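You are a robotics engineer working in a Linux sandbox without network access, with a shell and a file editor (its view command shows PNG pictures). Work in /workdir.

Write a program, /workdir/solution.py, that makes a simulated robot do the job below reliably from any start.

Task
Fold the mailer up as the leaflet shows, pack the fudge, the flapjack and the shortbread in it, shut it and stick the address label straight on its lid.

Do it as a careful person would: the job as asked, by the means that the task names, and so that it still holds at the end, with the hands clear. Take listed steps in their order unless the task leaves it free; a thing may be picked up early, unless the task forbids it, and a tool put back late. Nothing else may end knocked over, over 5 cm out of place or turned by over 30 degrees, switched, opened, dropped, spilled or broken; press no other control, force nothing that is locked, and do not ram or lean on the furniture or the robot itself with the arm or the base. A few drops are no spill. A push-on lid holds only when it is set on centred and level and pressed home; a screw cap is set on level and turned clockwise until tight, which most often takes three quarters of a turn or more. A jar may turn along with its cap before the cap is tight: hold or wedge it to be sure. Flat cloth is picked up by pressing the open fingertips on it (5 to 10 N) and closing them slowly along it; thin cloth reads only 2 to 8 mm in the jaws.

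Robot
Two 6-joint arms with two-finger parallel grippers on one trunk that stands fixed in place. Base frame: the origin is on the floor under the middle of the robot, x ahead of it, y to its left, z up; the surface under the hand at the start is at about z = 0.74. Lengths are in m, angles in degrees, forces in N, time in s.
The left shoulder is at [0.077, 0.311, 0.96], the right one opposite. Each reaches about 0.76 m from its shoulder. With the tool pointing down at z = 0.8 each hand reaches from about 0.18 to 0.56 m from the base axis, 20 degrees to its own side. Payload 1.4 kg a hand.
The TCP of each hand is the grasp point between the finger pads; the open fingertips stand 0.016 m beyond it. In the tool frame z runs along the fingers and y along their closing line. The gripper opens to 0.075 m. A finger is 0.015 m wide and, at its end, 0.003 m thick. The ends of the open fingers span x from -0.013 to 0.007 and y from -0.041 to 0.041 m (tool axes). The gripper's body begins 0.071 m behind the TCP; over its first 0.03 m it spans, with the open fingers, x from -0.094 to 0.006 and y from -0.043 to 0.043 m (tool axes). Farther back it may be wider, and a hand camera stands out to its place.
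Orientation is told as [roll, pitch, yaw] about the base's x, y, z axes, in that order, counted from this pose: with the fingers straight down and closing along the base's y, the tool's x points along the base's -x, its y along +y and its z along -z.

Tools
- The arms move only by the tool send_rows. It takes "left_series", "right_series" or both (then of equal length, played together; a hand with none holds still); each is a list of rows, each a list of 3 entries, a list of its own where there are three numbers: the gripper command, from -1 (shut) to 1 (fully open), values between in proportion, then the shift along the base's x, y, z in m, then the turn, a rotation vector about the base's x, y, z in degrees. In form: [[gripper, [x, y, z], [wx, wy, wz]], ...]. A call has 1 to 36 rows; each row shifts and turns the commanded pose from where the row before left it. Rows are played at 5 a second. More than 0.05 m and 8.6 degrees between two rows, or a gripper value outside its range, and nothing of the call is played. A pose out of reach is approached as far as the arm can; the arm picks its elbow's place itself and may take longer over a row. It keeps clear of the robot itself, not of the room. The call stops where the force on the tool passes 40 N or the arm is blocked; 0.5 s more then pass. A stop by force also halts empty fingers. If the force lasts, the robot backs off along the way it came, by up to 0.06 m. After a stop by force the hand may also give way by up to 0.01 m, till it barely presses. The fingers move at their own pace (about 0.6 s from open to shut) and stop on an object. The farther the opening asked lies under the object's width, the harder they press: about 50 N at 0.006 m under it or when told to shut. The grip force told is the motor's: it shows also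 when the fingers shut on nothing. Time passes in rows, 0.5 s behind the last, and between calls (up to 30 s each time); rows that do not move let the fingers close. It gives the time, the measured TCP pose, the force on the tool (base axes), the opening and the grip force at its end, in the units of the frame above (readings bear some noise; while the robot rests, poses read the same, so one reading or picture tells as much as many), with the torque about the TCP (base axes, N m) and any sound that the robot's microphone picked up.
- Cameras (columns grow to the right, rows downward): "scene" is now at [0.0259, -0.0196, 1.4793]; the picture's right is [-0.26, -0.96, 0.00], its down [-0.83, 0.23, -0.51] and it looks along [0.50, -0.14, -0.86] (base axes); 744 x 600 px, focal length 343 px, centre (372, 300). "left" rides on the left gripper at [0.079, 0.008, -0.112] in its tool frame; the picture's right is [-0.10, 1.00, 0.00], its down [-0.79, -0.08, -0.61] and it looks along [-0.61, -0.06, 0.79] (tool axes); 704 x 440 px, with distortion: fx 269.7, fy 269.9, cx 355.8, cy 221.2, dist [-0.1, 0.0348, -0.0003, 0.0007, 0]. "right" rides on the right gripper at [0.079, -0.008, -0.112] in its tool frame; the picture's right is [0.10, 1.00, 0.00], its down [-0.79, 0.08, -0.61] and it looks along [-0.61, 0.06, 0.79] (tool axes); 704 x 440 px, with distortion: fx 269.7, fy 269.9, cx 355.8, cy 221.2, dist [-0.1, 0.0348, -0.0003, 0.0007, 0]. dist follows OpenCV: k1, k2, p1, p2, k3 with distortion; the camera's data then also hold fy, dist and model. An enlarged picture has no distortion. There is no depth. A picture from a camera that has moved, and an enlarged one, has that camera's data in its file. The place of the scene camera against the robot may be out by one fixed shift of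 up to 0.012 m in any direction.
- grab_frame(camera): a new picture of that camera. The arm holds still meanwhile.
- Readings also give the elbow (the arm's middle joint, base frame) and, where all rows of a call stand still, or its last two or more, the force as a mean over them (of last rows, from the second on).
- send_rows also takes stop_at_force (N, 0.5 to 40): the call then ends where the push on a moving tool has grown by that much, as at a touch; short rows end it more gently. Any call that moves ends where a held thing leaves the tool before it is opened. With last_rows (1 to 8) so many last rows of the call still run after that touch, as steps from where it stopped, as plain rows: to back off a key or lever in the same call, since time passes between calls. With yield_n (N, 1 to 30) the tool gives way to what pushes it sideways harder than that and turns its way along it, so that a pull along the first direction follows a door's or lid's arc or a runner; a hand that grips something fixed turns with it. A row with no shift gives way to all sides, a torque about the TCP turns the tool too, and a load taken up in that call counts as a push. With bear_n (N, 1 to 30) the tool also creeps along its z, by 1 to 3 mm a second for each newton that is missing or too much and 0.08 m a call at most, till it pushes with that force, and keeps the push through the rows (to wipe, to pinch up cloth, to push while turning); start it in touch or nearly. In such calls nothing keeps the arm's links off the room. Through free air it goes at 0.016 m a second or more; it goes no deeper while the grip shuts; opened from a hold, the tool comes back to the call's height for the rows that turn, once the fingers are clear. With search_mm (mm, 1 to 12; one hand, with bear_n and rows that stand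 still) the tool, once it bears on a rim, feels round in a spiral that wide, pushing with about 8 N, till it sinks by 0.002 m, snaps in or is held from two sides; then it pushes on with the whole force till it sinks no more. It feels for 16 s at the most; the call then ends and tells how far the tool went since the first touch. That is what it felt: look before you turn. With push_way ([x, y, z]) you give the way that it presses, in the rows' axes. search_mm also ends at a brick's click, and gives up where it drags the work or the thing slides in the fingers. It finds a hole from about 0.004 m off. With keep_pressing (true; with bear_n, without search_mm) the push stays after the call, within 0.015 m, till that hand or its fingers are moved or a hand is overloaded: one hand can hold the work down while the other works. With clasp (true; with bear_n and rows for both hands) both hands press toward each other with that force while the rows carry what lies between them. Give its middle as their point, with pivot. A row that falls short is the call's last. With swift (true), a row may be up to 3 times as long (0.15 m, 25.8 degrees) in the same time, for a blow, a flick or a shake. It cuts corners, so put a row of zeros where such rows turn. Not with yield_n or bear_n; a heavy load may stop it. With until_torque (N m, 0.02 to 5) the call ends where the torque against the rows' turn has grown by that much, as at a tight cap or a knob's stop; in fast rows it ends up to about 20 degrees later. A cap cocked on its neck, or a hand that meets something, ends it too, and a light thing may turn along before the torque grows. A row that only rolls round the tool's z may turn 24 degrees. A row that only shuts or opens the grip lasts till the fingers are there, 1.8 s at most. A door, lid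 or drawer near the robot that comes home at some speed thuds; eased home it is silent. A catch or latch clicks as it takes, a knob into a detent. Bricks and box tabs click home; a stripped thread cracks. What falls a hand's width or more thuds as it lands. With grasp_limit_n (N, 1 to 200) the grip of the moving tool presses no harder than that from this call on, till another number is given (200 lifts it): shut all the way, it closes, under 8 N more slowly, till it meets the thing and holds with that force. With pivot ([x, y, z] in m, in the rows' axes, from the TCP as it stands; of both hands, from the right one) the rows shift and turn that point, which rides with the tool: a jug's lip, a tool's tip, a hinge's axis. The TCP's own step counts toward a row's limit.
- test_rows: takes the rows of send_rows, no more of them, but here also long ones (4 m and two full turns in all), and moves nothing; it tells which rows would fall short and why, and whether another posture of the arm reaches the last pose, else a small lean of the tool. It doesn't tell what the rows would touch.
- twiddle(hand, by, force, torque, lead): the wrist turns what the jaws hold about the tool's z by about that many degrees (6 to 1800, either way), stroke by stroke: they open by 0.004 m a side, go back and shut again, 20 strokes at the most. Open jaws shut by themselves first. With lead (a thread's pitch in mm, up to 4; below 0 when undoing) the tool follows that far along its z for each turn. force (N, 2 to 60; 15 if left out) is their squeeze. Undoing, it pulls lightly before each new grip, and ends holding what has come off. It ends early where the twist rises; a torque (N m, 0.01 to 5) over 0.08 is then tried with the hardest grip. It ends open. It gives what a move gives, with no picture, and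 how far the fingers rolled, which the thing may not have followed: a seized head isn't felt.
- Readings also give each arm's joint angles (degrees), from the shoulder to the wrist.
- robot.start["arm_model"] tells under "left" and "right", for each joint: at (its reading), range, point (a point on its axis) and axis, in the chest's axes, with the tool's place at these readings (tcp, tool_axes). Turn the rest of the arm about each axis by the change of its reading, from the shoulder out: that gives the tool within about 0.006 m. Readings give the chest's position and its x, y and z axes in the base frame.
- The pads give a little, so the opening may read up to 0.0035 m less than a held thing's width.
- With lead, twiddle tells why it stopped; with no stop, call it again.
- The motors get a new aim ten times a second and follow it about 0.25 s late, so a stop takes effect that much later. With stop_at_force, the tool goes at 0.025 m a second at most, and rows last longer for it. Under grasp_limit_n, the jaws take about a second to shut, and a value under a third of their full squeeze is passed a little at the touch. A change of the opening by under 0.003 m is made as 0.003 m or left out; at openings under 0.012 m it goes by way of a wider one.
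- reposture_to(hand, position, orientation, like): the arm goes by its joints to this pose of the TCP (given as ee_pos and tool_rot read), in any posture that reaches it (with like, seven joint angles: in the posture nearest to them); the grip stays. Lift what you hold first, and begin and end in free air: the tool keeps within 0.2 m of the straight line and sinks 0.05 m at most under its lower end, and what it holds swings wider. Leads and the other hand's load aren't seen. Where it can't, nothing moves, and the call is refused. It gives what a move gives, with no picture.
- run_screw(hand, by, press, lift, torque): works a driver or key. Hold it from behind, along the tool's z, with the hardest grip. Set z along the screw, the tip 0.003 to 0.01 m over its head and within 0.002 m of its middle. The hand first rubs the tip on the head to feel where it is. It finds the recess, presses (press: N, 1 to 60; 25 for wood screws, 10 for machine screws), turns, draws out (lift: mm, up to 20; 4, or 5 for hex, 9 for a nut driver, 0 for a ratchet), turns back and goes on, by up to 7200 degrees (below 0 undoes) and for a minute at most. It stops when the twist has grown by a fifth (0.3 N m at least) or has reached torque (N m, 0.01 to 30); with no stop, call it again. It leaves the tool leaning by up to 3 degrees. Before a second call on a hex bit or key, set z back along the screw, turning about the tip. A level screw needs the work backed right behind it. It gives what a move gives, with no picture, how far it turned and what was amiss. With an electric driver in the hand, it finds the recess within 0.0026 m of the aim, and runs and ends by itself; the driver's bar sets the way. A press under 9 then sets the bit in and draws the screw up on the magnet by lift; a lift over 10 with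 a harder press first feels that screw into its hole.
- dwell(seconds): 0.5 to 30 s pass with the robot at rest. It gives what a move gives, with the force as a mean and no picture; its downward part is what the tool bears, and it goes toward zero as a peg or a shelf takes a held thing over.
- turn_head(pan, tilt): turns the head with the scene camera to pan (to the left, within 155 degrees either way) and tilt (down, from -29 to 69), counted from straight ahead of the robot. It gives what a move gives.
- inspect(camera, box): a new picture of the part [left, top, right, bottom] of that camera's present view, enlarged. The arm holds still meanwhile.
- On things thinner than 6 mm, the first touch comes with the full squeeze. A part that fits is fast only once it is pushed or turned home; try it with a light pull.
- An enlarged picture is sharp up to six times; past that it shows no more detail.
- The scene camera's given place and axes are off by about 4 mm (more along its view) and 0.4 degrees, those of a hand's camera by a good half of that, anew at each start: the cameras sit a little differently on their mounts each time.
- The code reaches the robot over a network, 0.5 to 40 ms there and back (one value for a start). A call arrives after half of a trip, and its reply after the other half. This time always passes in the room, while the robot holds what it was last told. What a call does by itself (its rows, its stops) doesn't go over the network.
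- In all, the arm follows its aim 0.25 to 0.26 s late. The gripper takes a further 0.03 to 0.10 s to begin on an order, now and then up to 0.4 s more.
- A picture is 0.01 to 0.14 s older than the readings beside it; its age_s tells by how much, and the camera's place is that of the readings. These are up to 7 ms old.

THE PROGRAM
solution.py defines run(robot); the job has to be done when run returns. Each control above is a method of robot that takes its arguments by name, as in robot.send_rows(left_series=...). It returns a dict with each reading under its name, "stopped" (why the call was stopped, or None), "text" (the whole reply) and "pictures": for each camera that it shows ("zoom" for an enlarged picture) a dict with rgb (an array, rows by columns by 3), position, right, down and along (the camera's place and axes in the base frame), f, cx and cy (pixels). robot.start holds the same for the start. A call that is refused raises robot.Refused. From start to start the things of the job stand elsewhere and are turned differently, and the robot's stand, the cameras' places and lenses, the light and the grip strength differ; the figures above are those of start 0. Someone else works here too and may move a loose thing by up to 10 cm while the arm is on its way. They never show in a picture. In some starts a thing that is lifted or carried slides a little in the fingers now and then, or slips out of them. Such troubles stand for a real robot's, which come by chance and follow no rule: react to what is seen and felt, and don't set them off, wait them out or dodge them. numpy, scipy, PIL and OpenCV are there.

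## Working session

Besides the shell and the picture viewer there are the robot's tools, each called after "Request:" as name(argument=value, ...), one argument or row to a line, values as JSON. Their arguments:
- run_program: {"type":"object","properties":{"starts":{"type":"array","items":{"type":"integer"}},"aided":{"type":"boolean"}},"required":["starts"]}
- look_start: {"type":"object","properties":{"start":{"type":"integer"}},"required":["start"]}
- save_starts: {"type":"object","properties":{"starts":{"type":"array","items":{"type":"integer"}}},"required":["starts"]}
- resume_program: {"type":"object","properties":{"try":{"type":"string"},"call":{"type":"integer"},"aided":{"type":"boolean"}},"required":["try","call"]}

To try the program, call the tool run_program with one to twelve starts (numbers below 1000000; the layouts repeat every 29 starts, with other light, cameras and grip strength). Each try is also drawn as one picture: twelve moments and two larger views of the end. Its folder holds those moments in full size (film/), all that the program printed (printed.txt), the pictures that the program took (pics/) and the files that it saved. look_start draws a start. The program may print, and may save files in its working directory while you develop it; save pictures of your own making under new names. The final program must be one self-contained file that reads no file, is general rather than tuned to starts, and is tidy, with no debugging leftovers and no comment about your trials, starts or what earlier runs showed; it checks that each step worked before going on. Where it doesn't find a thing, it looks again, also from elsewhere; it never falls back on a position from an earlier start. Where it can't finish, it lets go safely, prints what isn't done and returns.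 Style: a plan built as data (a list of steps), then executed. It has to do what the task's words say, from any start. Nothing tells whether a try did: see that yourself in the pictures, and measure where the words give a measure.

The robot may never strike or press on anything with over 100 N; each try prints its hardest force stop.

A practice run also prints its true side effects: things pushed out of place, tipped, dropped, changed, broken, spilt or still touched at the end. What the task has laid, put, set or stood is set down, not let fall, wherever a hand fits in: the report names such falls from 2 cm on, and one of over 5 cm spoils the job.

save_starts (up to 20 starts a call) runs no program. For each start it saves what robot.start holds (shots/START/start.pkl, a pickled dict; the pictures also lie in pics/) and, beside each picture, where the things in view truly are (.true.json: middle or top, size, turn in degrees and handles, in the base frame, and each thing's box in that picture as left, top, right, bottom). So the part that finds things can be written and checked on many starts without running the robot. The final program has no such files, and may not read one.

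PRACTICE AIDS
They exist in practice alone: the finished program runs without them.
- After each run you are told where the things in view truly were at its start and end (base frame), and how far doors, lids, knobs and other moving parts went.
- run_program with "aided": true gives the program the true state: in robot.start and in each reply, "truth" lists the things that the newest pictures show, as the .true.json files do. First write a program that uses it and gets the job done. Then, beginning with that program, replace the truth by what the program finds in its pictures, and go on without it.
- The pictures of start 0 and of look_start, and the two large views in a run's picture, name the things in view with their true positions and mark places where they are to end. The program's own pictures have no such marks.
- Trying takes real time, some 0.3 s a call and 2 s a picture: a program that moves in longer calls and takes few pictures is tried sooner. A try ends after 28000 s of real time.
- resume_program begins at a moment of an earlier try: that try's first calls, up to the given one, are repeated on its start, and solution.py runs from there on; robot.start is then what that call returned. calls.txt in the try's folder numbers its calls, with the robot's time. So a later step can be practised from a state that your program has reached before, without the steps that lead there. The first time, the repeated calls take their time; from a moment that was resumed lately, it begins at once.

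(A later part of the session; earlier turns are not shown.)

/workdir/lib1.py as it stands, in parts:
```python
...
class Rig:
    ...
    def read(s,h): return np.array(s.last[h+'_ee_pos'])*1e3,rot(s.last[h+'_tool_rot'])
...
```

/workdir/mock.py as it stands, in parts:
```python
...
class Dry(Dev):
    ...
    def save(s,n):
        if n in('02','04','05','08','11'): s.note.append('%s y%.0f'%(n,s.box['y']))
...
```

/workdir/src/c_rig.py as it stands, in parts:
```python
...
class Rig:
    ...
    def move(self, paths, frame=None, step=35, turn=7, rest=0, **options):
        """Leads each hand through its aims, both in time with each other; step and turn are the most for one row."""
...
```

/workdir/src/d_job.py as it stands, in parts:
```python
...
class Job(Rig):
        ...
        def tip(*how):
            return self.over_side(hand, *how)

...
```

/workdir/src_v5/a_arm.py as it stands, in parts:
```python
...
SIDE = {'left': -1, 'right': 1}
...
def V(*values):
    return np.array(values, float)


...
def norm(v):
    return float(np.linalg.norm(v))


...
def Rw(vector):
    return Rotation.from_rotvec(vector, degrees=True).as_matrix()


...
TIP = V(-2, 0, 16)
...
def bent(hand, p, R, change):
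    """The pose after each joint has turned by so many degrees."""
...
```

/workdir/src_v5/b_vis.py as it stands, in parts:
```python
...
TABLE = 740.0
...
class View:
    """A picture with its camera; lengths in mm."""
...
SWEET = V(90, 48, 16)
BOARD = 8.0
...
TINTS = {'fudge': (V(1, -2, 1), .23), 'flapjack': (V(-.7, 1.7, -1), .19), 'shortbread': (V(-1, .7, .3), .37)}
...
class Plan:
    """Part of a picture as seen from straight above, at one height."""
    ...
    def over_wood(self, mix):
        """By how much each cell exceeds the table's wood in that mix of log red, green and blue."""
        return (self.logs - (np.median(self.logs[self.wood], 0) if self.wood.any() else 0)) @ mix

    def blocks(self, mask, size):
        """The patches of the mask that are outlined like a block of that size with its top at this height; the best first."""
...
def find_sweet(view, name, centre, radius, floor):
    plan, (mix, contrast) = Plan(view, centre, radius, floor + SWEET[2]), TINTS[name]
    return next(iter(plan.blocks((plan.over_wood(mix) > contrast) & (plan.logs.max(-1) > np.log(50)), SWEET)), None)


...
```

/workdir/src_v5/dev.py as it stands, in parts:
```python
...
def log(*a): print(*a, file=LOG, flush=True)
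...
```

```bash
cd /workdir && cat src/c_rig.py; ls runs/099_start16/pics | grep -a "25[0-9]_"
```

```text
class Frame:
    """The frame of a panel of the mailer: as the mailer's own while all lies flat, and folded along with the panel."""

    def __init__(self, box, panel='base'):
        self.R, middle = (each[NAMES.index(panel)] for each in place_panels(box))
        self.origin = middle - self.R[:, 2] * CARD / 2

    def out(self, aim):
        return aim._replace(point=self.origin + self.R @ aim.point, R=self.R @ aim.R, force=self.R @ aim.force)

    def into(self, aim):
        return aim._replace(point=(aim.point - self.origin) @ self.R, R=self.R.T @ aim.R, force=aim.force @ self.R)


def frame_at(x, y, yaw=-90):
    return Frame(dict(FLAT, x=x, y=y, yaw=yaw))


def ramp(a, b):
    """The rows over which a push is built up, so that the hand touches gently."""
    return (min(norm(b.force), 9) - norm(a.force)) / 2.3


def clearance(points, blocks):
    """How near these points, with z counted from the table, come to those blocks."""
    least = np.inf
    for middle, way, size in blocks:
        beside = abs((points - middle) @ np.c_[way, cross(Z, way)]) - size[:2] / 2
        least = min(least, np.maximum(beside.max(1), points[:, 2] - size[2]).min())
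    return least


ROOM = frame_at(0, 0)
Block = namedtuple('Block', 'middle way size')      # a thing that stands on the table; its size along its way, across it and up
# Hand poses for calibration: distance ahead, distance aside, height, lean aside, lean ahead, roll.
LOOKOUTS = ((410, 110, 145, 40, 10, 235), (340, 155, 125, 35, -20, 215), (420, 130, 130, -10, -10, 190),
            (385, 185, 130, 40, 10, 100), (310, 150, 145, 10, -25, 65))


class Rig:
    """Moves the hands and keeps track of the mailer."""

    def __init__(self, robot):
        self.robot = robot
        self.arm = {hand: Arm(hand, robot.start) for hand in SIDE}
        self.box, self.overview, self.scene_shift = None, None, np.zeros(6)
        self.grips, self.blocks, self.rolled, self.clicks = {}, [], [], 0

    @property
    def frame(self):
        return Frame(dict(self.box, z=0, roll=0, pitch=0))

    def on(self, panel, aim, **changes):
        """An aim at the flat blank, carried along with that panel."""
        return self.frame.into(Frame(dict(self.box, **changes), panel).out(aim))

    def aim(self, hand):
        return self.frame.into(self.arm[hand].aim)

    def now(self, hand, at=None):
        return self.frame.into(self.arm[hand].now(at))

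    def ease(self, hand, aims, frame=None):
        frame = frame or self.frame
        return min(self.arm[hand].ease(frame.out(aim)) for aim in aims)

    def outline(self):
        """Points on the mailer's edges, in its own frame."""
        Rs, ts = place_panels(dict(self.box, x=0, y=0, yaw=0))
        return (np.einsum('nij,nj->ni', Rs[EDGE_PANEL], EDGE_POINT) + ts[EDGE_PANEL] - TABLE * Z)[::2]

    def room(self, points, x, y, yaw=-90):
        """How near these points of the mailer's frame come to the other things, with the mailer at that place."""
        return clearance(points @ spin(Z, yaw).T + V(x, y, 0), self.blocks)

    def lane(self, x, wish, points=()):
        """The y near the wished one that leaves room for the mailer and for those points of its frame."""
        points = np.array([*self.outline(), *points])
        return float(min(range(-144, 164, 4), key=lambda y: 12 * max(0, 16 - self.room(points, x, y)) + abs(y - wish)))

    def waypoint(self, start, end):
        """A place (x, y, yaw) between two others by which the mailer best passes the other things."""
        points = self.outline()

        def cost(via):
            places = [a + u * (b - a) for a, b in ((start, via), (via, end)) for u in (.33, .67, 1)]
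            return sum(max(0, 8 - self.room(points, *place)) ** 2 for place in places) + norm(via - (start + end) / 2)

        vias = [start + (end - start) * V(.5, .5, turned) + V(ahead, aside, 0)
                for ahead in (0, -25, 25) for aside in (0, -20, 20, -45, 45) for turned in (.5, .15, .85)]
        return min((via for via in vias if via[0] >= min(start[0], end[0], 320)), key=cost)

    def take(self, reply):
        for arm in self.arm.values():
            arm.take(reply)
        self.clicks += str(reply.get('heard')).count('click')
        return reply

    def move(self, paths, frame=None, step=35, turn=7, rest=0, **options):
        """Leads each hand through its aims, both in time with each other; step and turn are the most for one row."""
        frame = frame or self.frame
        aims = {hand: [self.arm[hand].aim] for hand in paths}
        for k in range(max(map(len, paths.values()))):
            legs = {hand: (aims[hand][-1], frame.out(path[min(k, len(path) - 1)])) for hand, path in paths.items()}
            count = int(np.ceil(max(max(norm(b.point - a.about(b.at).point) / step, norm(wof(b.R @ a.R.T)) / turn, ramp(a, b), .1) for a, b in legs.values())))
            for hand, (a, b) in legs.items():
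                aims[hand] += [self.arm[hand].between(a, b, (j + 1) / count) for j in range(count)]
        queue = [dict(zip(aims, now)) for now in zip(*aims.values())][1:]
        queue += queue[-1:] * rest
        while queue:
            rows, done = self.rows(queue)
            reply = self.take(self.robot.send_rows(**{hand + '_series': [row[hand] for row in rows] for hand in queue[0]}, **options))
            stop = reply['stopped'] or ('out of reach' in reply['text'] and 'out of reach')
            if stop:
                row = re.search(r'row (\d+)', reply['text'])
                done = done[:int(row.group(1)) if row else 1]
            for hand, arm in self.arm.items():
                arm.aim = queue[done[-1]].get(hand, arm.aim)
                if stop:
                    arm.rebase()
                elif hand in queue[0]:
                    arm.told = arm.order(arm.aim)
            queue = queue[done[-1] + 1:]
            short = re.findall(r'short by ([\d.]+) m and ([\d.]+) deg', reply['text'])
            slight = stop == 'out of reach' and short and (np.array(short, float) < (.008, 7)).all()
            if stop and not slight and 'left the tool' not in stop:
                for arm in self.arm.values():
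                    arm.relax()
                raise Trouble('the arm was stopped: ' + stop)
        if any(not self.arm[hand].aim.width and not 1 < self.arm[hand].width < 6 for hand in self.grips):
            raise Trouble('the mailer is not in the jaws')

    def rows(self, queue):
        """The rows of one call that lead through the first aims of the queue, and the aim that each row leads to."""
        told, rows, done = {hand: self.arm[hand].told for hand in queue[0]}, [], []
        for k, aims in enumerate(queue):
            goal = {hand: self.arm[hand].order(aim) for hand, aim in aims.items()}
            steps = {hand: (goal[hand][0] - told[hand][0], wof(goal[hand][1] @ told[hand][1].T)) for hand in aims}
            parts = int(max(max(norm(shift) / 49, norm(swing) / 8.5) for shift, swing in steps.values())) + 1
            if len(rows) + parts > 36:
                break
            rows += [{hand: [float(np.clip(aims[hand].width / OPEN * 2 - 1, -1, 1)), (shift / parts / 1e3).tolist(), (swing / parts).tolist()]
                      for hand, (shift, swing) in steps.items()}] * parts
            done += [k] * parts
            told = goal
        return rows, done

    def settle(self, *hands, within=1.5):
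        """Takes out what the hands hang short of their aims."""
        for _ in range(3):
            off = [hand for hand in hands if norm(self.arm[hand].miss() * V(1, 1, 1, 2, 2, 2)) > within]
            if not off:
                return
            for hand in off:
                self.arm[hand].retrim()
            self.move({hand: [ROOM.into(self.arm[hand].aim)] for hand in off}, ROOM, rest=1)

    def forget_trim(self, *hands):
        for hand in hands:
            self.arm[hand].trim = np.zeros(6)

    def insist(self, hand, way, within=3, most=8, slacken=True):
        """Pushes harder, or less hard, along that way till the hand is level with its aim."""
        extra = 0
        for _ in range(4):
            short = (self.aim(hand).point - self.now(hand).point) @ way
            more = np.clip(extra + short * (.25 + .25 * way[2] ** 2), -most * slacken, most) - extra
            if abs(short) < within or abs(more) < .3:
                break
            extra, aims = extra + more, {each: [self.aim(each)] for each in SIDE}
            try:
                self.move({hand: [self.aim(hand)._replace(force=self.aim(hand).force + more * way)]}, rest=1)
            except Trouble:
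                return self.move(aims, rest=1)

    def check_card(self, what, *hands):
        """Makes sure that these hands have shut on card, and hard. Jaws that have stalled on it squeeze once a force is named."""
        weak = [hand for hand in hands if self.arm[hand].squeeze < 25]
        for limit in (45, 200) if weak else ():
            self.move({hand: [self.aim(hand)] for hand in weak}, rest=2, grasp_limit_n=limit)
        if not all(1 < self.arm[hand].width < 5 and self.arm[hand].squeeze > 25 for hand in hands):
            raise Trouble(f'{what} is not firmly in the jaws')

    def attach(self, hand, panel):
        """Notes where the jaws have shut on an upright panel, and that the panel now lies between them."""
        held = Frame(self.box, panel)
        normal, now = held.R[:, 2] * V(1, 1, 0), self.arm[hand].now()
        self.shift(normal * (held.into(now).point[2] - CARD / 2) / (normal @ normal) @ self.frame.R)
        self.grips[hand] = panel, Frame(self.box, panel).into(now._replace(R=self.arm[hand].aim.R))

    def carry(self, hand, **changes):
        return self.on(*self.grips[hand], **changes)

    def shift(self, by):
        self.box['x'], self.box['y'] = (self.frame.origin + self.frame.R @ by)[:2]

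    def park(self, *hands):
        hands = hands or SIDE
        self.forget_trim(*hands)
        self.move({hand: [Aim(V(SIDE[hand] * 360, 290, 210), axes(-Z, V(SIDE[hand], -1, 0)))] for hand in hands}, ROOM)
        for hand in hands:
            if self.arm[hand].adrift:
                self.anchor(hand)

    def anchor(self, hand):
        """Tells the motors their pose outright, which clears what stops have added to the shifts."""
        arm, (p, R) = self.arm[hand], self.arm[hand].told
        turn = Rotation.from_matrix(R @ UPRIGHT).as_euler('xyz', degrees=True)
        with suppress(self.robot.Refused):
            self.take(self.robot.reposture_to(hand=hand, position=(p / 1e3).tolist(), orientation=turn.tolist(), like=arm.joints))
            arm.adrift = False

    def stand_aside(self, *hands):
        self.forget_trim(*hands)
        self.move({hand: [Aim(V(SIDE[hand] * 500, 210, 230), axes(-Z, V(SIDE[hand], -1, 0)))] for hand in hands}, ROOM)

    def withdraw(self):
        """Lets go, and takes the hands out of the work along their fingers."""
        self.grips.clear()
        for hand, arm in self.arm.items():
            arm.relax()
            free = ROOM.into(arm.aim)._replace(width=max(arm.aim.width, min(arm.width + 16, OPEN)))
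            out = free.moved(-70 * free.R[:, 2])
            for path in ([free] * 4, [out], [out.moved((210 - out.point[2]) * Z)]) * int(free.point[2] < 190):
                try:
                    self.move({hand: path}, ROOM, step=20)
                except Trouble:
                    with suppress(Trouble):
                        self.move({hand: [ROOM.into(arm.aim).moved(V(0, 20 * np.sign(450 - arm.aim.point[0]), 20))]}, ROOM)
        for hand in SIDE:
            with suppress(Trouble):
                self.park(hand)

    # ------------------------------------------------------------ looking
    def scene(self):
        self.overview = self.robot.grab_frame(camera='scene')['pictures']['scene']
        view = View(self.overview)
        view.move(self.scene_shift)
        return view

    def zoom(self, centre, radius):
        """An enlarged scene picture round that place of the base frame."""
        wide = View(self.overview)
        u, v = wide.project(centre)
        half = min(wide.f[0] * radius / ((centre - wide.eye) @ wide.R[2]), 290)
        u, v = np.clip(u, half * 1.24, wide.rgb.shape[1] - half * 1.24), np.clip(v, half, wide.rgb.shape[0] - half)
        view = View(self.robot.inspect(camera='scene', box=[int(u - half * 1.24), int(v - half), int(u + half * 1.24), int(v + half)])['pictures']['zoom'])
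        view.move(self.scene_shift)
        return view

    def hand_view(self, hand, corrected=True):
        view, arm = View(self.robot.grab_frame(camera=hand)['pictures'][hand]), self.arm[hand]
        if corrected:
            (p, R), now = arm.read, arm.now(np.zeros(3))
            view.eye = now.point + now.R @ ((view.eye - p) @ R + arm.mount[:3])
            view.R = view.R @ R @ Rw(arm.mount[3:]).T @ now.R.T
        return view

    def find_blank(self, **slack):
        box = {**FLAT, **(self.box or {}), **search_blank(self.scene())}
        view = self.zoom(Frame(box).out(Aim(V(0, 80, 0), np.eye(3))).point, 290)
        box, shift, share, _ = fit(view, box, dict(x=20, y=20, yaw=4, **slack), (12, 8, 5, 3, 1.5, 1.2))
        if share < .45:
            raise Trouble('the flat mailer is not to be seen')
        self.box, self.scene_shift = box, self.scene_shift + shift
        return share

    def look(self, guesses=({},), **slack):
        """Brings the mailer's place and the named angles up to date from the scene camera, by the guess that fits best."""
        def best(places):
            view = self.zoom(Frame(places[0]).out(Aim(V(0, 40, 70), np.eye(3))).point, 250)
            return ranked(view, [dict(place, **guess) for place in places for guess in guesses], {'x': 10, 'y': 10, 'yaw': 3, **slack}, (12, 8, 5, 3, 1.5, 1.2))[0]

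        box, share = best([self.box])
        if share < .52 and not self.grips:
            moved, better = best(self.places_round(dict(self.box, **guesses[0])))
            box, share = (moved, better) if better > share + .06 else (box, share)
        self.box = box
        return share

    def places_round(self, box):
        """The likeliest places of the mailer all round the one where it was."""
        view = self.zoom(self.frame.origin + self.frame.R @ V(0, 40, 70), 330)
        places = [dict(box, x=box['x'] + ahead, y=box['y'] + aside, yaw=box['yaw'] + turn)
                  for ahead in range(-105, 106, 35) for aside in range(-105, 106, 35) for turn in (-14, 0, 14)]
        return [place for place, _ in ranked(view, places, dict(x=25, y=25, yaw=8), (16, 10, 6, 3))[:4]]

    def look_down(self, hand, guesses=({},), **slack):
        """As look, but with the hand's camera, if that sees enough."""
        box, share = ranked(self.hand_view(hand), [dict(self.box, **guess) for guess in guesses], {'x': 6, 'y': 6, 'yaw': 2, **slack}, (16, 10, 6, 3, 1.5, 1.2))[0]
        if share > .38:
            self.box = box

    def search(self, what, hand, finder, centre, radius):
        """Looks for a thing with the scene camera, and then from above with that hand's."""
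        found = finder(self.scene(), centre, radius)
        found = found and finder(self.zoom(found.middle, 130), found.middle, 110)
        for ahead, aside in ((0, 0), (-90, 60), (40, -110)):
            if not found:
                self.move({hand: [Aim(V(-centre[1] + SIDE[hand] * aside, 400 + ahead, 200), spin(X, 10) @ axes(-Z, -Y), OPEN)]}, ROOM, rest=1)
                found = finder(self.hand_view(hand), centre, radius)
        if not found:
            raise Trouble(f'the {what} is not to be seen')
        return found

    def wait(self, seconds):
        self.take(self.robot.dwell(seconds=seconds))

    def calibrate(self):
        """Learns each joint's reading error, and where the cameras sit, from hand pictures of the flat mailer."""
        weights, lines, values = V(1, 1, 1, 5, 5, 5), [], []
        centre = V(self.box['x'], self.box['y'], TABLE)
        for ahead, aside, height, lean, pitch, roll in LOOKOUTS:
            self.move({hand: [Aim(V(s * aside - .7 * self.box['y'], ahead, height),
                                  spin(Y, s * lean) @ spin(X, -pitch) @ axes(-Z, V(s * sin(roll), cos(roll), 0)), at=np.zeros(3))]
                       for hand, s in SIDE.items()}, ROOM, rest=1)
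            for k, hand in enumerate(SIDE):
                view, (p, R) = self.hand_view(hand, False), self.arm[hand].read
                _, shift, share, doubt = fit(view, self.box, dict(ex=10, ey=10, ez=8, wx=4, wy=4, wz=4), (24, 16, 10, 10, 6, 6, 3, 3, 1.5, 1.2))
                if share > .42 and max(doubt.values()) < 2.5:
                    line = np.zeros((6, 27))
                    line[:, 12 * k:12 * k + 12] = np.c_[jacobian(hand, p, R, view.eye), np.kron(np.eye(2), R)]
                    line[:, 24:] = -np.c_[np.r_[X, 0, 0, 0], np.r_[Y, 0, 0, 0], np.r_[cross(Z, view.eye - centre) * np.pi / 180, Z]]
                    lines.append(line * weights[:, None])
                    values.append(shift * weights)
        A, b = np.array(lines), np.array(values)
        spread = np.r_[np.tile([.6, .6, .6, 3, 3, 3, 2.5, 2.5, 2.5, .25, .25, .25], 2), 10, 10, .4]
        if min(A[:, 0, 0].astype(bool).sum(), A[:, 0, 12].astype(bool).sum()) < 4:
            raise Trouble('the hand cameras did not see the mailer')
        x = np.linalg.solve(np.einsum('nij,nik->jk', A, A) + np.diag(spread ** -2.), np.einsum('nij,ni->j', A, b))
        if np.sqrt(np.mean((A @ x - b) ** 2)) > 1.6:
            raise Trouble('the hand pictures do not agree')
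        for k, arm in enumerate(self.arm.values()):
            arm.offsets, arm.mount = x[12 * k:12 * k + 6], x[12 * k + 6:12 * k + 12]
            arm.aim = arm.now()
        eye = View(self.overview).eye + self.scene_shift[:3]
        self.scene_shift += np.r_[V(*x[24:26], 0) + cross(Z, eye - centre) * np.radians(x[26]), 0, 0, x[26]]
        self.box.update(x=self.box['x'] + x[24], y=self.box['y'] + x[25], yaw=self.box['yaw'] + x[26])
```

```bash
cd /workdir && ls runs/099_start16/pics | tail -20 | tr '\n' ' '; ls runs/099_start16/pics | grep left.png | tr '\n' ' '; cat mont.py
```

```text
375_left.json 375_left.png 377_scene.json 377_scene.png 378_zoom.json 378_zoom.png 379_zoom.json 379_zoom.png 381_left.json 381_left.png 383_scene.json 383_scene.png 384_zoom.json 384_zoom.png 385_zoom.json 385_zoom.png 387_left.json 387_left.png 391_zoom.json 391_zoom.png 000_left.png 008_left.png 012_left.png 015_left.png 019_left.png 022_left.png 268_left.png 293_left.png 299_left.png 305_left.png 311_left.png 317_left.png 328_left.png 334_left.png 340_left.png 346_left.png 352_left.png 363_left.png 369_left.png 375_left.png 381_left.png 387_left.png import sys
from PIL import Image, ImageDraw
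def mont(files,out,cols=3,w=600):
    ims=[Image.open(f).convert('RGB') for f in files]
    h=max(int(i.height*w/i.width) for i in ims)
    rows=(len(ims)+cols-1)//cols
    W=Image.new('RGB',(cols*w,rows*h))
    for k,i in enumerate(ims):
        i=i.resize((w,int(i.height*w/i.width)),Image.LANCZOS); ImageDraw.Draw(i).text((3,3),files[k].split('/')[-1][:-4],fill=(255,255,0))
        W.paste(i,((k%cols)*w,(k//cols)*h))
    W.save(out)
if __name__=='__main__':
    import os
    if os.path.exists('pics/m.png'): os.remove('pics/m.png')
    mont(sys.argv[3:],'pics/m.png',int(sys.argv[1]),int(sys.argv[2]))
```

```bash
cd /workdir && python3 mont.py 2 600 runs/099_start16/pics/375_left.png runs/099_start16/pics/378_zoom.png
```

```text
(no output)
```

View /workdir/pics/m.png

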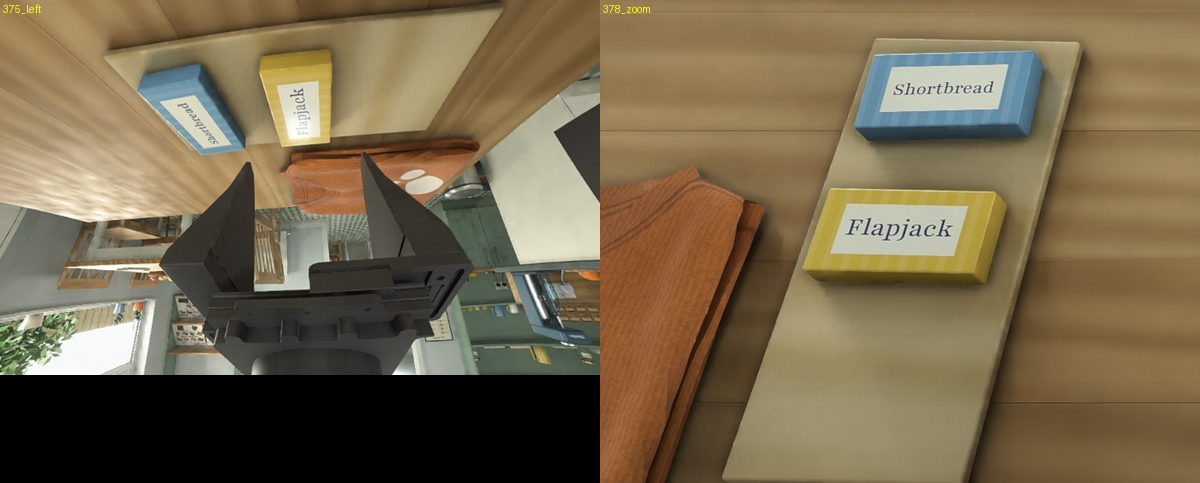

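```bash
cd /workdir && cat src/dev.py | head -120; cat pk.py | head -40; cat mk
```

```text
import json, pickle, base64, traceback, time
np.set_printoptions(precision=1, suppress=True, linewidth=220)
LOG = open('log.txt', 'a')
def log(*a): print(*a, file=LOG, flush=True)
TN={'front':'front wall','back':'back wall','lid':'lid','flap':'tuck flap'}
for S_,s_ in(('R','right'),('L','left')):
    for a_,b_ in(('fear','front ear'),('bear','back ear'),('wing','lid wing'),('outer','outer wall'),('top','wall top'),('inner','inner wall')): TN[a_+S_]=s_+' '+b_
TR={'mailer '+v:k for k,v in TN.items()}
class Spy:
    def __init__(s, robot, n=0): s.r, s.n, s.start, s.Refused, s.T, s.last, s.said = robot, n, robot.start, robot.Refused, {}, None, ''
    def __getattr__(s, name):
        def call(**k):
            r = s.last = getattr(s.r, name)(**k); s.n += 1
            s.seen = r.get('truth') or []
            for x in s.seen: s.T[x['name']] = x
            if 'clock' in r: s.clock = r['clock']
            if 'click' in r.get('text','') or 'thud' in r.get('text',''): log(s.n,'  SOUND',[l for l in r['text'].split('\n') if 'click' in l or 'thud' in l],[k for k in r if 'ound' in k or 'hear' in k])
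            if r.get('stopped'): log(s.n, '  STOP', r['stopped'][:70])
            return r
        return call
    def truth(s):
        o = []
        for x in s.seen:
            if x['name'] == 'mailer': o.append('M(%d %d %d|%g t%g)' % (*(np.array(x['centre']) * 1e3 - [0, 0, 741]).round(), x['yaw'], x['tilt']))
            elif x['name'] in TINTS and 'mailer' in s.T:
                m = s.T['mailer']; v = (np.array(x['centre']) - m['centre']) * 1e3 @ spin(Z, m['yaw'])
                if norm(v) < 150: o.append('%s(%.0f %.0f %.0f|%.0f t%g)' % (x['name'][:3], *v, (x['yaw'] - m['yaw']) % 180 - 90, x.get('tilt', 0)))
            elif x['name'] == 'address label': o.append('LAB(%d %d %d|%g t%g)' % (*(np.array(x['centre']) * 1e3).round(), x['yaw'], x['tilt']) + str(x.get('foot_top_z')))
            elif 'now' in x and abs(x['now']) > 1.5: o.append('%s=%.0f' % (TR.get(x['name'], x['name']), x['now']))
        d = {x['name']: x for x in s.seen}
        if 'mailer back wall' not in d and 'mailer lid' in d and 'mailer' in d and abs(d['mailer lid']['now']) < 8:
            m = d['mailer']; v = (np.array(d['mailer lid']['centre']) - m['centre']) * 1e3
            o.append('back~%.0f' % atan(v[2], v @ spin(Z, m['yaw']) @ Y - BACK))
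        return ' '.join(o)
def brief(b): return '(%.1f %.1f|%.1f) ' % (b['x'], b['y'], b['yaw']) + ' '.join('%s=%.0f' % (k, b[k]) for k in FLAT if abs(b[k]) > 1.5)
_fit = fit
def fit(view, box, slack, *a, **k):
    r = _fit(view, box, slack, *a, **k)
    if 'ex' not in slack and slack.get('yaw') != 8 and not QUIET: log('   fit', brief(r[0]), 'q%.2f' % r[2], ' '.join('%s~%.1f' % kv for kv in r[3].items() if kv[1] > 1.5))
    return r
class Dev(Job):
    quiet = False
    def move(s, paths, *a, **k):
        import sys
        f = sys._getframe(1); s.robot.r.tag = tag = '%s:%d' % (f.f_code.co_name, f.f_lineno)
        try: return Job.move(s, paths, *a, **k)
        finally:
            r = s.robot.last; M = s.frame.R if s.box else np.eye(3)
            extra = [l[:160] for l in r['text'].split('\n') if l and not l.startswith(('left_', 'right_', 'chest', 'head', 'stopped', 'clock', 'left joints', 'right joints'))]
            o = []
            for h in paths:
                a = s.arm[h]; m = -a.miss()
                o.append(f"{h[0]} {m[:3] @ M}{m[3:] @ M} F{(a.force @ M).round().astype(int)} w{a.width:.1f}/{r[h + '_grasp_force']:.0f}")
                if LAG: o.append('lag%s' % np.round(arm_shape(h, *a.told)[0] - arm_shape(h, *a.read)[0], 2).tolist() + str(arm_shape(h, *a.read)[0].round().astype(int)))
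            if tag.split(':')[0] not in ('park', 'calibrate') or extra or LAG: log(s.robot.n, '%.0fs' % r['clock'], tag, *o, *extra, s.robot.truth())
            if f.f_code.co_name in PEEK and s.box:
                cam = PEEK[f.f_code.co_name]
                if cam == 'scene': Job.zoom(s, s.frame.origin + s.frame.R @ V(0, 20, 40), 200)
                else: s.robot.grab_frame(camera=cam if cam in SIDE else list(paths)[0])
    def zoom(s, *a):
        v = Job.zoom(s, *a); log(s.robot.n, '  zoom', s.robot.truth()); return v
    def packed(s, name):
        v = share_inside(s.zoom(s.frame.origin, 190), name, s.frame); log('   inside', name, '%.2f' % v); return v > .3
    def label_in_jaws(s):
        r = Job.label_in_jaws(s); log('   in jaws', V(*r)); return r
    def wait(s, t): Job.wait(s, t); log(s.robot.n, 'wait', t, s.robot.truth())
    def calibrate(s):
        Job.calibrate(s)
        log('cal', *[(a.offsets, a.mount) for a in s.arm.values()], s.scene_shift, brief(s.box))
    def save(s, name):
        d = {k: v for k, v in s.__dict__.items() if k not in ('robot', 'arm', 'overview')}
        d['arm'] = {h: dict(a.__dict__, aim=tuple(a.aim)) for h, a in s.arm.items()}
        d['grips'] = {h: (p, tuple(a)) for h, (p, a) in s.grips.items()}
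        d['blocks'] = [tuple(b) for b in s.blocks]
        d['overview'] = {k: v for k, v in s.overview.items() if k != 'rgb'}
        pickle.dump((s.robot.n, d), open('state_%s.pkl' % name, 'wb')); log('== saved', name, 'at call', s.robot.n, '%.0fs' % s.robot.clock, s.robot.truth())
    def load(s, blob):
        s.robot.n, d = pickle.loads(base64.b64decode(blob))
        for h, a in d.pop('arm').items(): s.arm[h].__dict__.update(a, aim=Aim(*a['aim']))
        s.rolled = [h for h in SIDE if d['box']['outer' + 'LR'[SIDE[h] > 0]] > 80]
        s.__dict__.update(d); s.blocks = [Block(*b) for b in s.blocks]; s.box = dict(FLAT, **s.box); s.grips = {h: (p, Aim(*a)) for h, (p, a) in s.grips.items()}; s.overview['rgb'] = np.zeros((600, 744, 3), np.uint8)
LAG = QUIET = False
PEEK = {}
LAST = 99
for _n in ('find_sweet', 'find_label'):
    def _w(f, n):
        def g(*a):
            r = f(*a); log('   ', n, a[1] if n == 'find_sweet' else '', r and (r.middle, round(float(atan(r.way[1], r.way[0]))), round(float(r.misfit), 1))); return r
        return g
    globals()[_n] = _w(globals()[_n], _n)
def steps(g, first):
    for k, (what, step, *details) in enumerate(PLAN):
        if not first <= k <= LAST: continue
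        def spied(job, *d):
            try: step(job, *d)
            except Exception as e: log('!! step', k, what, [(f.name, f.lineno) for f in traceback.extract_tb(e.__traceback__)][1:], repr(e)[:200]); raise
        if not attempt(g, what, spied, *details): return log('GAVE UP at', k)
        g.save('%02d' % k)
def run(robot):
    g = DEV(Spy(robot))
    try:
        if STATE: g.load(STATE)
        main(g)
    except Exception:
        import sys; e = sys.exc_info(); log('EXC', [(f.name, f.lineno) for f in traceback.extract_tb(e[2])], repr(e[1])); print(repr(e[1]))
def main(g): steps(g, FIRST)
DEV = Dev
def _b(s):
    r = Job.bracketed(s); log('   bracketed %.0f %.0f' % r, 'ff', s.aim('right').force); return r
Dev.bracketed = _b
import sys,glob,pickle,numpy as np
np.set_printoptions(precision=1,suppress=True)
for r in sys.argv[2:]:
  for nn in sys.argv[1].split(','):
    for f in sorted(glob.glob(f'runs/{r}*/state_{nn}.pkl')):
        n,d=pickle.load(open(f,'rb')); b=d['box']
        tr=[l for l in open(f.rsplit('/',1)[0]+'/log.txt') if l.startswith('== saved '+nn)][-1].split('M(')[1].split(')')[0]
        print(f.split('/')[1],nn,n,'est %.1f %.1f %.1f'%(b['x'],b['y'],b['yaw']),'true',tr,*[a['trim'] for a in d['arm'].values()])
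#!/usr/bin/env python3
"""mk [RUN STATE]: builds the development solution.py, optionally from a saved state"""
import os,sys,glob,base64,pickle
st=None
if len(sys.argv)>2:
    d=glob.glob(f'/workdir/runs/{sys.argv[1]}*/state_{sys.argv[2]}.pkl')[0]; b=open(d,'rb').read(); st=base64.b64encode(b).decode(); print('resume',d.split('/')[3],pickle.loads(b)[0])
open('/workdir/solution.py','w').write(''.join(open('/workdir/'+f).read() for f in('src/a_arm.py','src/b_vis.py','src/c_rig.py','src/d_job.py','src/dev.py',os.environ.get('E','e.py')))+'\nSTATE=%r\nFIRST=%d\n'%(st,int(sys.argv[3]) if len(sys.argv)>3 else int(sys.argv[2])+1 if st and sys.argv[2].isdigit() else 0))
```

```bash
cd /workdir && sed -n 1,210p src/a_arm.py; cat runs/099_start16/pics/375_left.json; grep -n "^375\|^374\|^37[0-9] " runs/099_start16/calls.txt | cut -c1-150
```

```text
"""Folds a roll-end mailer, packs three sweets in it, shuts it and labels it.

Lengths are in mm, angles in degrees, forces in N. The mailer's own frame has its origin under the
middle of its base, X to the right, Y toward the lid and Z up.
"""
import copy
import re
from collections import namedtuple
from contextlib import suppress

import cv2
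import numpy as np
from scipy.spatial.transform import Rotation

X, Y, Z = np.eye(3)
SIDE = {'left': -1, 'right': 1}
OTHER = {'left': 'right', 'right': 'left'}


class Trouble(Exception):
    """A step did not work."""


def V(*values):
    return np.array(values, float)


def sin(degrees):
    return np.sin(np.radians(degrees))


def cos(degrees):
    return np.cos(np.radians(degrees))


def atan(y, x):
    return np.degrees(np.arctan2(y, x))


def norm(v):
    return float(np.linalg.norm(v))


def unit(v):
    return np.asarray(v, float) / norm(v)


def cross(a, b):
    return V(a[1] * b[2] - a[2] * b[1], a[2] * b[0] - a[0] * b[2], a[0] * b[1] - a[1] * b[0])


def spin(axis, degrees):
    k = np.array([[0, -axis[2], axis[1]], [axis[2], 0, -axis[0]], [-axis[1], axis[0], 0]])
    return np.eye(3) + sin(degrees) * k + (1 - cos(degrees)) * k @ k


def Rw(vector):
    return Rotation.from_rotvec(vector, degrees=True).as_matrix()


def wof(R):
    return Rotation.from_matrix(R).as_rotvec(degrees=True)


def axes(z, x):
    """Tool axes with the fingers along z and the hand's camera toward x."""
    z = unit(z)
    x = unit(x - z * (x @ z))
    return np.c_[x, cross(z, x), z]


# ---------------------------------------------------------------- the arms
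UPPER_ARM, FOREARM, WRIST, HAND, HAND_OFFSET = 264, 252.2, 73.9, 166.1, 44.7
JOINT_RANGE = np.array([[-148, 173], [-88, 118], [2, 175], [-87, 87], [3, 177], [-117, 117]])
SERVO = V(80, 80, 80, 20, 10, 10) * 1e3 * np.pi / 180      # N mm for each degree of lag
GEARS = V(40, 40, 40, 2.5, 2.5, 2.5) * 1e3                 # N mm for each degree that the motors do not read
STRETCH = 14                                               # this near its full reach the arm is not where it reads
TRUNK = V(164, 869)                                        # the hands keep ahead of this x or above this z
UPRIGHT = np.diag([-1., 1, -1])                            # the tool's axes where its readings are zero
TIP = V(-2, 0, 16)
OPEN = 75


def arm_shape(hand, p, R):
    """Joint angles, spare reach, and a point and an axis for each joint, with the TCP at p."""
    s, z = SIDE[hand], R[:, 2]
    root, knuckle = V(60, -300 * s, 960), p - z * HAND - R[:, 0] * HAND_OFFSET
    pan = atan(knuckle[1] - root[1], knuckle[0] - root[0])
    ahead, left = V(cos(pan), sin(pan), 0), V(-sin(pan), cos(pan), 0)
    u = unit(z - left * (z @ left))
    shoulder, wrist = root + 20 * ahead, knuckle - u * WRIST
    r, height = (wrist - shoulder) @ ahead, wrist[2] - shoulder[2]
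    spare = UPPER_ARM + FOREARM - np.hypot(r, height)
    span = min(np.hypot(r, height), UPPER_ARM + FOREARM - 1e-3)
    rise = atan(height, r) + np.degrees(np.arccos(np.clip((UPPER_ARM ** 2 + span ** 2 - FOREARM ** 2) / (2 * UPPER_ARM * span), -1, 1)))
    elbow = shoulder + UPPER_ARM * (ahead * cos(rise) + Z * sin(rise))
    dip = atan(elbow[2] - wrist[2], (wrist - elbow) @ ahead)
    k = cross(u, left)
    joints = V(s * pan, 90 - rise, 13.8 + rise + dip, atan(-u[2], u @ ahead) - dip - 13.76,
               90 - s * np.degrees(np.arcsin(np.clip(z @ left, -1, 1))), s * atan(R[:, 0] @ cross(k, z), -R[:, 0] @ k))
    return joints, spare, np.array([root, shoulder, elbow, wrist, knuckle, knuckle]), np.array([Z, left, left, left, k, z])


def jacobian(hand, p, R, point):
    """Shift of the point and turn of the tool for a degree of each joint."""
    _, _, points, directions = arm_shape(hand, p, R)
    return np.r_[np.cross(directions, point - points).T * np.pi / 180, directions.T]


def bent(hand, p, R, change):
    """The pose after each joint has turned by so many degrees."""
    _, _, points, directions = arm_shape(hand, p, R)
    for point, direction, angle in reversed(list(zip(points, directions, change))):
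        turn = spin(direction, angle)
        p, R = point + turn @ (p - point), turn @ R
    return p, R


class Aim(namedtuple('Aim', 'point R width at force', defaults=(0, TIP, np.zeros(3)))):
    """The tool's point `at` is to lie at `point`, with axes R and that opening, and to push with `force`."""

    def tcp(self):
        return self.point - self.R @ self.at

    def about(self, at):
        return self._replace(point=self.tcp() + self.R @ at, at=at)

    def moved(self, by, **changes):
        return self._replace(point=self.point + by, **changes)

    def toward(self, other, u):
        start = self.about(other.at)
        return Aim(start.point + u * (other.point - start.point), Rw(u * wof(other.R @ self.R.T)) @ self.R,
                   self.width + u * (other.width - self.width), other.at, self.force + u * (other.force - self.force))


class Arm:
    """Keeps apart where a hand truly is, what its motors read and what they are told."""

    def __init__(self, hand, reading):
        self.hand = hand
        self.offsets, self.mount, self.trim = np.zeros(6), np.zeros(6), np.zeros(6)
        self.aim = Aim(np.zeros(3), np.eye(3), reading[hand + '_gripper_width'] * 1e3)
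        self.take(reading)
        self.rebase()
        self.relax()

    def take(self, reading):
        turn = Rotation.from_euler('xyz', reading[self.hand + '_tool_rot'], degrees=True).as_matrix()
        self.read = np.array(reading[self.hand + '_ee_pos']) * 1e3, turn @ UPRIGHT
        self.width = reading[self.hand + '_gripper_width'] * 1e3
        self.squeeze = reading[self.hand + '_grasp_force']
        self.force = np.array(reading[self.hand + '_force'])
        self.joints = list(reading[self.hand + '_joint angles'])

    def rebase(self):
        """After a stop the motors are told about what they read."""
        self.told, self.adrift = self.read, True

    def relax(self):
        self.aim, self.trim = self.now()._replace(force=np.zeros(3)), np.zeros(6)

    def torques(self, aim):
        return jacobian(self.hand, aim.tcp(), aim.R, aim.point)[:3].T @ aim.force * 180 / np.pi

    def now(self, at=None):
        """Where the hand truly is."""
        at = self.aim.at if at is None else at
        load = self.torques(self.aim) / GEARS if self.aim.force.any() else 0
        p, R = bent(self.hand, *self.read, self.offsets - load)
        return self.aim._replace(point=p + R @ at, R=R, at=at)

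    def order(self, aim):
        """The pose to tell the motors, so that the hand truly meets the aim and pushes as it says; the wrist may give up a few degrees."""
        s = SIDE[self.hand]
        p, R = bent(self.hand, aim.tcp(), aim.R, self.trim - self.offsets + self.torques(aim) * (1 / SERVO + 1 / GEARS))
        for _ in range(3):
            joints = arm_shape(self.hand, p, R)[0]
            over = np.clip(np.clip(joints, *JOINT_RANGE.T) - joints, -4, 4) * V(0, 0, 0, 1, -s, s)
            if over.any():
                eased = bent(self.hand, p, R, over)[1]
                p, R = p + (R - eased) @ aim.at, eased
        return p, R

    def ease(self, aim):
        """How far the aim lies inside the arm's reach, its joints' ranges and the room that the trunk leaves it; roughly in degrees."""
        (p, R), s = self.order(aim), SIDE[self.hand]
        told, spare, _, _ = arm_shape(self.hand, p, R)
        joints = np.array([told, arm_shape(self.hand, aim.tcp(), aim.R)[0] - self.offsets * V(s, 1, 1, 1, -s, s)] if aim.force.any() else told)
        half = max(43, aim.width / 2 + 32)
        hull = p + np.array([(x, y, z) for x, y, z in ((-94, half, -71), (6, half, -71), (-94, 43, -101), (101, 16, -116)) for y in (y, -y)]) @ R.T
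        return min((spare - STRETCH) / 2, (joints - JOINT_RANGE[:, 0]).min(), (JOINT_RANGE[:, 1] - joints).min(), (hull[:, ::2] - TRUNK).max(1).min() / 1.5)

    def between(self, a, b, u):
        """The aim part of the way from a to b. Wide turns go as the joints would, which keeps the wrist in its range."""
        aim, s = a.toward(b, u), SIDE[self.hand]
        if u < 1 and norm(wof(b.R @ a.R.T)) > 35:
            change = arm_shape(self.hand, b.tcp(), b.R)[0] - arm_shape(self.hand, a.tcp(), a.R)[0]
            return aim._replace(R=bent(self.hand, a.tcp(), a.R, u * change * V(s, 1, 1, 1, -s, s))[1])
        return aim

    def miss(self):
        now = self.now()
        return np.r_[self.aim.point - now.point, wof(self.aim.R @ now.R.T)]

    def retrim(self):
        J = jacobian(self.hand, self.aim.tcp(), self.aim.R, self.aim.point) * V(1, 1, 1, 3, 3, 3)[:, None]
        self.trim = np.clip(self.trim + .8 * np.linalg.solve(J.T @ J + .2 * np.eye(6), J.T @ (self.miss() * V(1, 1, 1, 3, 3, 3))), -4, 4)


{"position": [0.3483, 0.2759, 0.8917], "right": [-0.9936, 0.1092, 0.028], "down": [0.0694, 0.3962, 0.9156], "along": [0.089, 0.9116, -0.4013], "f": 269.7, "cx": 355.8, "cy": 221.2, "fy": 269.9, "dist": [-0.1, 0.0348, -0.0003, 0.0007, 0], "model": "radial", "age_s": 0.047}
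```

```bash
cd /workdir && cat > hv.py <<'EOF'
import sys,glob,json,pickle,re,os
exec(''.join(open('/workdir/src/'+f).read() for f in('a_arm.py','b_vis.py','c_rig.py')))
from PIL import Image
def load(f,state):
    pic=json.load(open(f[:-4]+'.json')); pic['rgb']=np.array(Image.open(f).convert('RGB')); v=View(pic)
    d=pickle.load(open(state,'rb'))[1]
    if 'zoom' in f or 'scene' in f: v.move(d['scene_shift']); return v,d
    hand='left' if 'left' in f[-10:] else 'right'; s=SIDE[hand]
    C=np.array([[s*.10,1,0],[-.79,s*.08,-.61],[-.61,s*.06,.79]]); u,_,w=np.linalg.svd(C); C=u@w
    R=v.R.T@C; p=v.eye-R@V(79,-s*8,-112)
    a=d['arm'][hand]; q,Q=bent(hand,p,R,a['offsets'])
    v.eye=q+Q@((v.eye-p)@R+a['mount'][:3]); v.R=v.R@R@Rw(a['mount'][3:]).T@Q.T
    v.tip=q+Q@TIP
    return v,d
if __name__=='__main__':
    f,name=sys.argv[1:3]; v,d=load(f,sorted(glob.glob(f.split('/pics')[0]+'/state_*.pkl'))[-1])
    plan=Plan(v,v.tip,170,TABLE+BOARD+16); mix,c=TINTS[name]; o=plan.over_wood(mix)
    print(np.exp(np.median(plan.logs[plan.wood],0)), find_sweet(v,name,v.tip,170,TABLE+BOARD))
    im=np.concatenate([np.exp(plan.logs),np.repeat((o[...,None]/c*128),3,2),np.repeat((o>c)[...,None]*255,3,2)],1).clip(0,255).astype(np.uint8)
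    Image.fromarray(im).resize((im.shape[1]*2,im.shape[0]*2)).save('pics/m.png')
EOF
python3 hv.py runs/099_start16/pics/375_left.png flapjack
```

```text
[169.36792 131.69911  91.72561] None
```

View /workdir/pics/m.png

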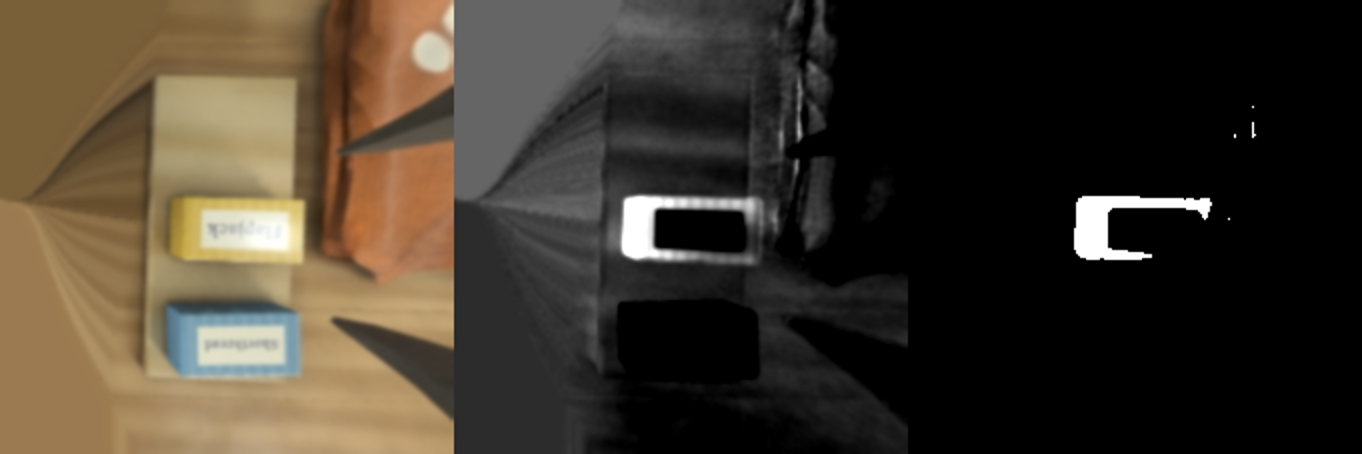

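```bash
cd /workdir && cat > /tmp/t_sw.py <<'EOF'
import sys; sys.argv=['x']; __name__='lib'
exec(open('/workdir/hv.py').read())
def find2(view,name,centre,radius,floor,fs):
    plan,(mix,contrast)=Plan(view,centre,radius,floor+SWEET[2]),TINTS[name]
    o=plan.over_wood(mix); lit=plan.logs.max(-1)>np.log(50)
    return [next(iter(plan.blocks((o>contrast*f)&lit,SWEET)),None) for f in fs]
fs=(1.3,1,.8,.65,.5)
for r in sorted(glob.glob('/workdir/runs/09[39]*')+glob.glob('/workdir/runs/08[27]*')+glob.glob('/workdir/runs/07[59]*')):
    st=sorted(glob.glob(r+'/state_*.pkl'))
    if not st: continue
    n=0
    for f in sorted(glob.glob(r+'/pics/*_left.png')):
        k=int(os.path.basename(f)[:3])
        if k<150: continue
        v,d=load(f,st[-1])
        if v.tip[2]>830 or v.tip[1]<150: continue
        n+=1
        if n>4: break
        best=None
        for name in TINTS:
            res=find2(v,name,v.tip,170,TABLE+BOARD,fs)
            ok=[x for x in res if x]
            if ok:
                dd=norm((ok[0].middle-v.tip)[:2])
                if dd<45: best=name,res
        if not best: print(r[-12:],k,'none'); continue
        ref=min((x for x in best[1] if x),key=lambda x:x.misfit)
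        print(r[-12:],k,best[0][:3],' | '.join('%.1f %3.0f'%(x.misfit,norm(x.middle-ref.middle)) if x else '   -   ' for x in best[1]))
EOF
python3 /tmp/t_sw.py
```

```text
s/075_start0 237 fud 2.2   0 | 1.7   0 | 1.6   0 | 2.0   1 | 1.9   2
s/075_start0 260 fla 2.7   1 | 2.4   0 | 2.2   0 | 2.1   0 | 1.9   0
s/075_start0 290 sho 3.0   0 | 2.5   0 | 2.3   0 | 2.1   0 | 2.6   1
s/075_start1 242 fud 2.0   0 | 1.9   0 | 1.7   0 | 1.5   0 | 1.5   0
s/075_start1 264 fla 2.4   0 | 2.1   0 | 2.0   0 | 1.9   0 | 1.6   0
s/075_start1 291 sho 2.9   0 | 2.3   0 | 2.3   0 | 1.9   0 | 1.6   0
s/075_start3 238 fud 1.8   1 | 1.7   0 | 1.5   0 | 1.6   0 | 1.3   0
s/075_start3 260 fla 2.3   1 | 2.1   1 | 1.9   0 | 1.7   0 | 1.6   0
s/075_start3 288 sho 2.5   0 | 2.1   0 | 1.9   0 | 1.6   0 | 1.6   0
s/079_start2 276 fud 2.2   0 | 2.2   0 | 1.8   0 | 1.7   0 | 1.7   0
s/079_start2 300 fla 2.4   1 | 2.1   0 | 2.0   0 | 2.0   0 | 1.7   0
s/079_start2 331 none
s/079_start2 343 none
s/079_start4 265 fud 1.9   0 | 1.6   0 | 1.6   0 | 1.4   0 | 1.2   0
s/079_start4 289 fla 2.2   0 | 1.9   1 | 1.7   0 | 1.5   0 | 1.4   0
s/079_start4 327 sho 2.8   0 | 2.2   0 | 2.1   0 | 1.8   0 | 1.6   0
s/079_start5 260 fud 1.8   0 | 1.7   0 | 1.4   0 | 1.4   0 | 1.2   0
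s/079_start5 284 fla 2.2   0 | 2.0   0 | 1.7   0 | 1.6   0 | 1.5   0
s/079_start5 313 sho 2.5   0 | 2.2   0 | 1.8   0 | 1.6   0 |    -   
s/079_start6 252 fud 1.8   1 | 1.6   0 | 1.4   0 | 1.4   0 | 1.2   0
s/079_start6 278 fla 2.1   1 | 1.8   0 | 1.6   0 | 1.3   0 | 1.2   0
s/079_start6 312 sho 2.4   0 | 2.0   0 | 1.9   0 | 1.5   0 | 1.3   0
s/082_start2 263 fud 2.2   0 | 1.9   0 | 1.7   0 | 1.6   1 | 1.5   0
s/082_start2 282 fud 2.3   0 | 2.0   0 | 1.8   0 | 1.7   0 | 1.6   0
s/082_start2 305 fla 2.4   0 | 2.3   0 | 2.1   0 | 1.8   0 | 1.8   0
s/082_start2 345 sho 3.1   0 | 2.5   1 | 2.2   0 | 2.1   1 | 1.7   0
s/082_start4 223 fud 2.0   0 | 1.6   0 | 1.5   0 | 1.5   0 | 1.2   0
s/082_start4 248 fla 2.1   0 | 1.9   0 | 1.7   0 | 1.6   0 | 1.4   0
s/082_start4 285 sho 2.8   0 | 2.4   1 | 2.1   0 | 1.9   1 | 1.7   0
s/082_start8 248 fud 1.7   0 | 1.5   0 | 1.3   0 | 1.3   0 | 1.1   0
s/082_start8 272 fla 2.1   0 | 2.0   0 | 1.6   0 | 1.7   0 | 1.5   0
s/082_start8 302 sho 2.8   0 | 2.4   0 | 2.1   0 | 1.9   0 | 1.6   0
/087_start12 230 fud 1.7   0 | 1.7   0 | 1.5   0 | 1.2   0 | 1.2   0
/087_start12 247 fud 1.6   0 | 1.7   0 | 1.5   0 | 1.2   0 | 1.1   0
/087_start12 264 fud 1.8   0 | 1.5   0 | 1.4   0 | 1.3   0 | 1.2   0
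s/087_start7 240 fud 2.2   1 | 2.0   1 | 1.8   1 | 1.7   1 | 1.5   0
s/087_start7 265 fla 2.0   1 | 1.8   1 | 1.6   0 | 1.6   0 | 1.4   0
s/087_start7 296 sho 2.8   0 | 2.3   0 | 2.1   1 | 1.8   0 | 1.7   0
s/087_start9 233 fud 1.7   0 | 1.4   0 | 1.5   0 | 1.4   0 | 1.0   0
s/087_start9 258 fla 1.9   1 | 1.7   0 | 1.6   0 | 1.4   0 | 1.2   0
s/087_start9 290 sho 2.4   0 | 1.9   0 | 1.7   0 | 1.5   0 |    -   
/093_start12 235 fud 1.8   0 | 1.6   0 | 1.5   0 | 1.3   0 | 1.3   0
/093_start12 260 fla 1.8   0 | 1.8   0 | 1.4   0 | 1.4   0 | 1.3   0
/093_start12 292 sho 2.1   0 | 1.8   0 | 1.5   0 | 1.4   0 |    -   
/093_start13 232 fud 2.0   0 | 1.6   0 | 1.6   0 | 1.6   0 | 1.4   0
/093_start13 256 fla 2.1   0 | 1.9   1 | 1.5   0 | 1.5   0 | 1.4   0
/093_start13 287 sho 2.6   0 | 2.2   0 | 1.9   0 | 1.7   0 | 1.5   0
/093_start14 234 fud 2.0   0 | 1.7   0 | 1.6   0 | 1.6   0 | 1.3   0
/093_start14 260 fla 2.4   1 | 2.1   1 | 1.9   1 | 1.8   1 | 1.6   0
/093_start14 292 sho 2.8   0 | 2.4   0 | 1.9   0 | 1.9   0 | 1.6   0
s/093_start4 258 fud 1.9   1 | 1.6   0 | 1.5   0 | 1.4   0 | 1.2   0
s/093_start4 282 fla 2.1   1 | 1.8   0 | 1.7   0 | 1.5   0 | 1.3   0
s/093_start4 318 sho 2.9   0 | 2.3   1 | 2.0   0 | 1.8   0 | 1.6   0
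/099_start15 300 fud 2.1   0 | 1.9   0 | 1.6   0 | 1.5   0 | 1.3   0
/099_start15 325 fla 2.4   1 | 2.1   0 | 1.9   0 | 1.8   0 | 1.6   0
/099_start15 357 sho 2.7   1 | 2.3   1 | 2.1   0 | 1.8   0 | 1.5   0
/099_start16 268 fud 2.1   1 | 1.6   0 | 1.4   0 | 1.2   0 | 1.3   0
/099_start16 293 fla    -    |    -    |    -    | 2.7   0 |    -   
/099_start16 299 none
/099_start16 305 none
/099_start17 266 fud 1.9   1 | 1.7   1 | 1.5   1 | 1.4   0 | 1.3   0
/099_start17 291 fla 2.3   1 | 1.8   1 | 1.7   0 | 1.3   0 | 2.2   2
/099_start17 323 sho 1.9   0 | 1.5   0 |    -    |    -    |    -   
/099_start18 269 fud 2.0   0 | 1.7   0 | 1.5   0 | 1.5   0 | 1.2   0
/099_start18 293 fla 2.1   0 | 1.8   1 | 1.6   0 | 1.5   0 | 1.4   0
/099_start18 324 sho 2.4   0 | 2.0   0 | 1.8   0 | 1.5   0 |    -   
```

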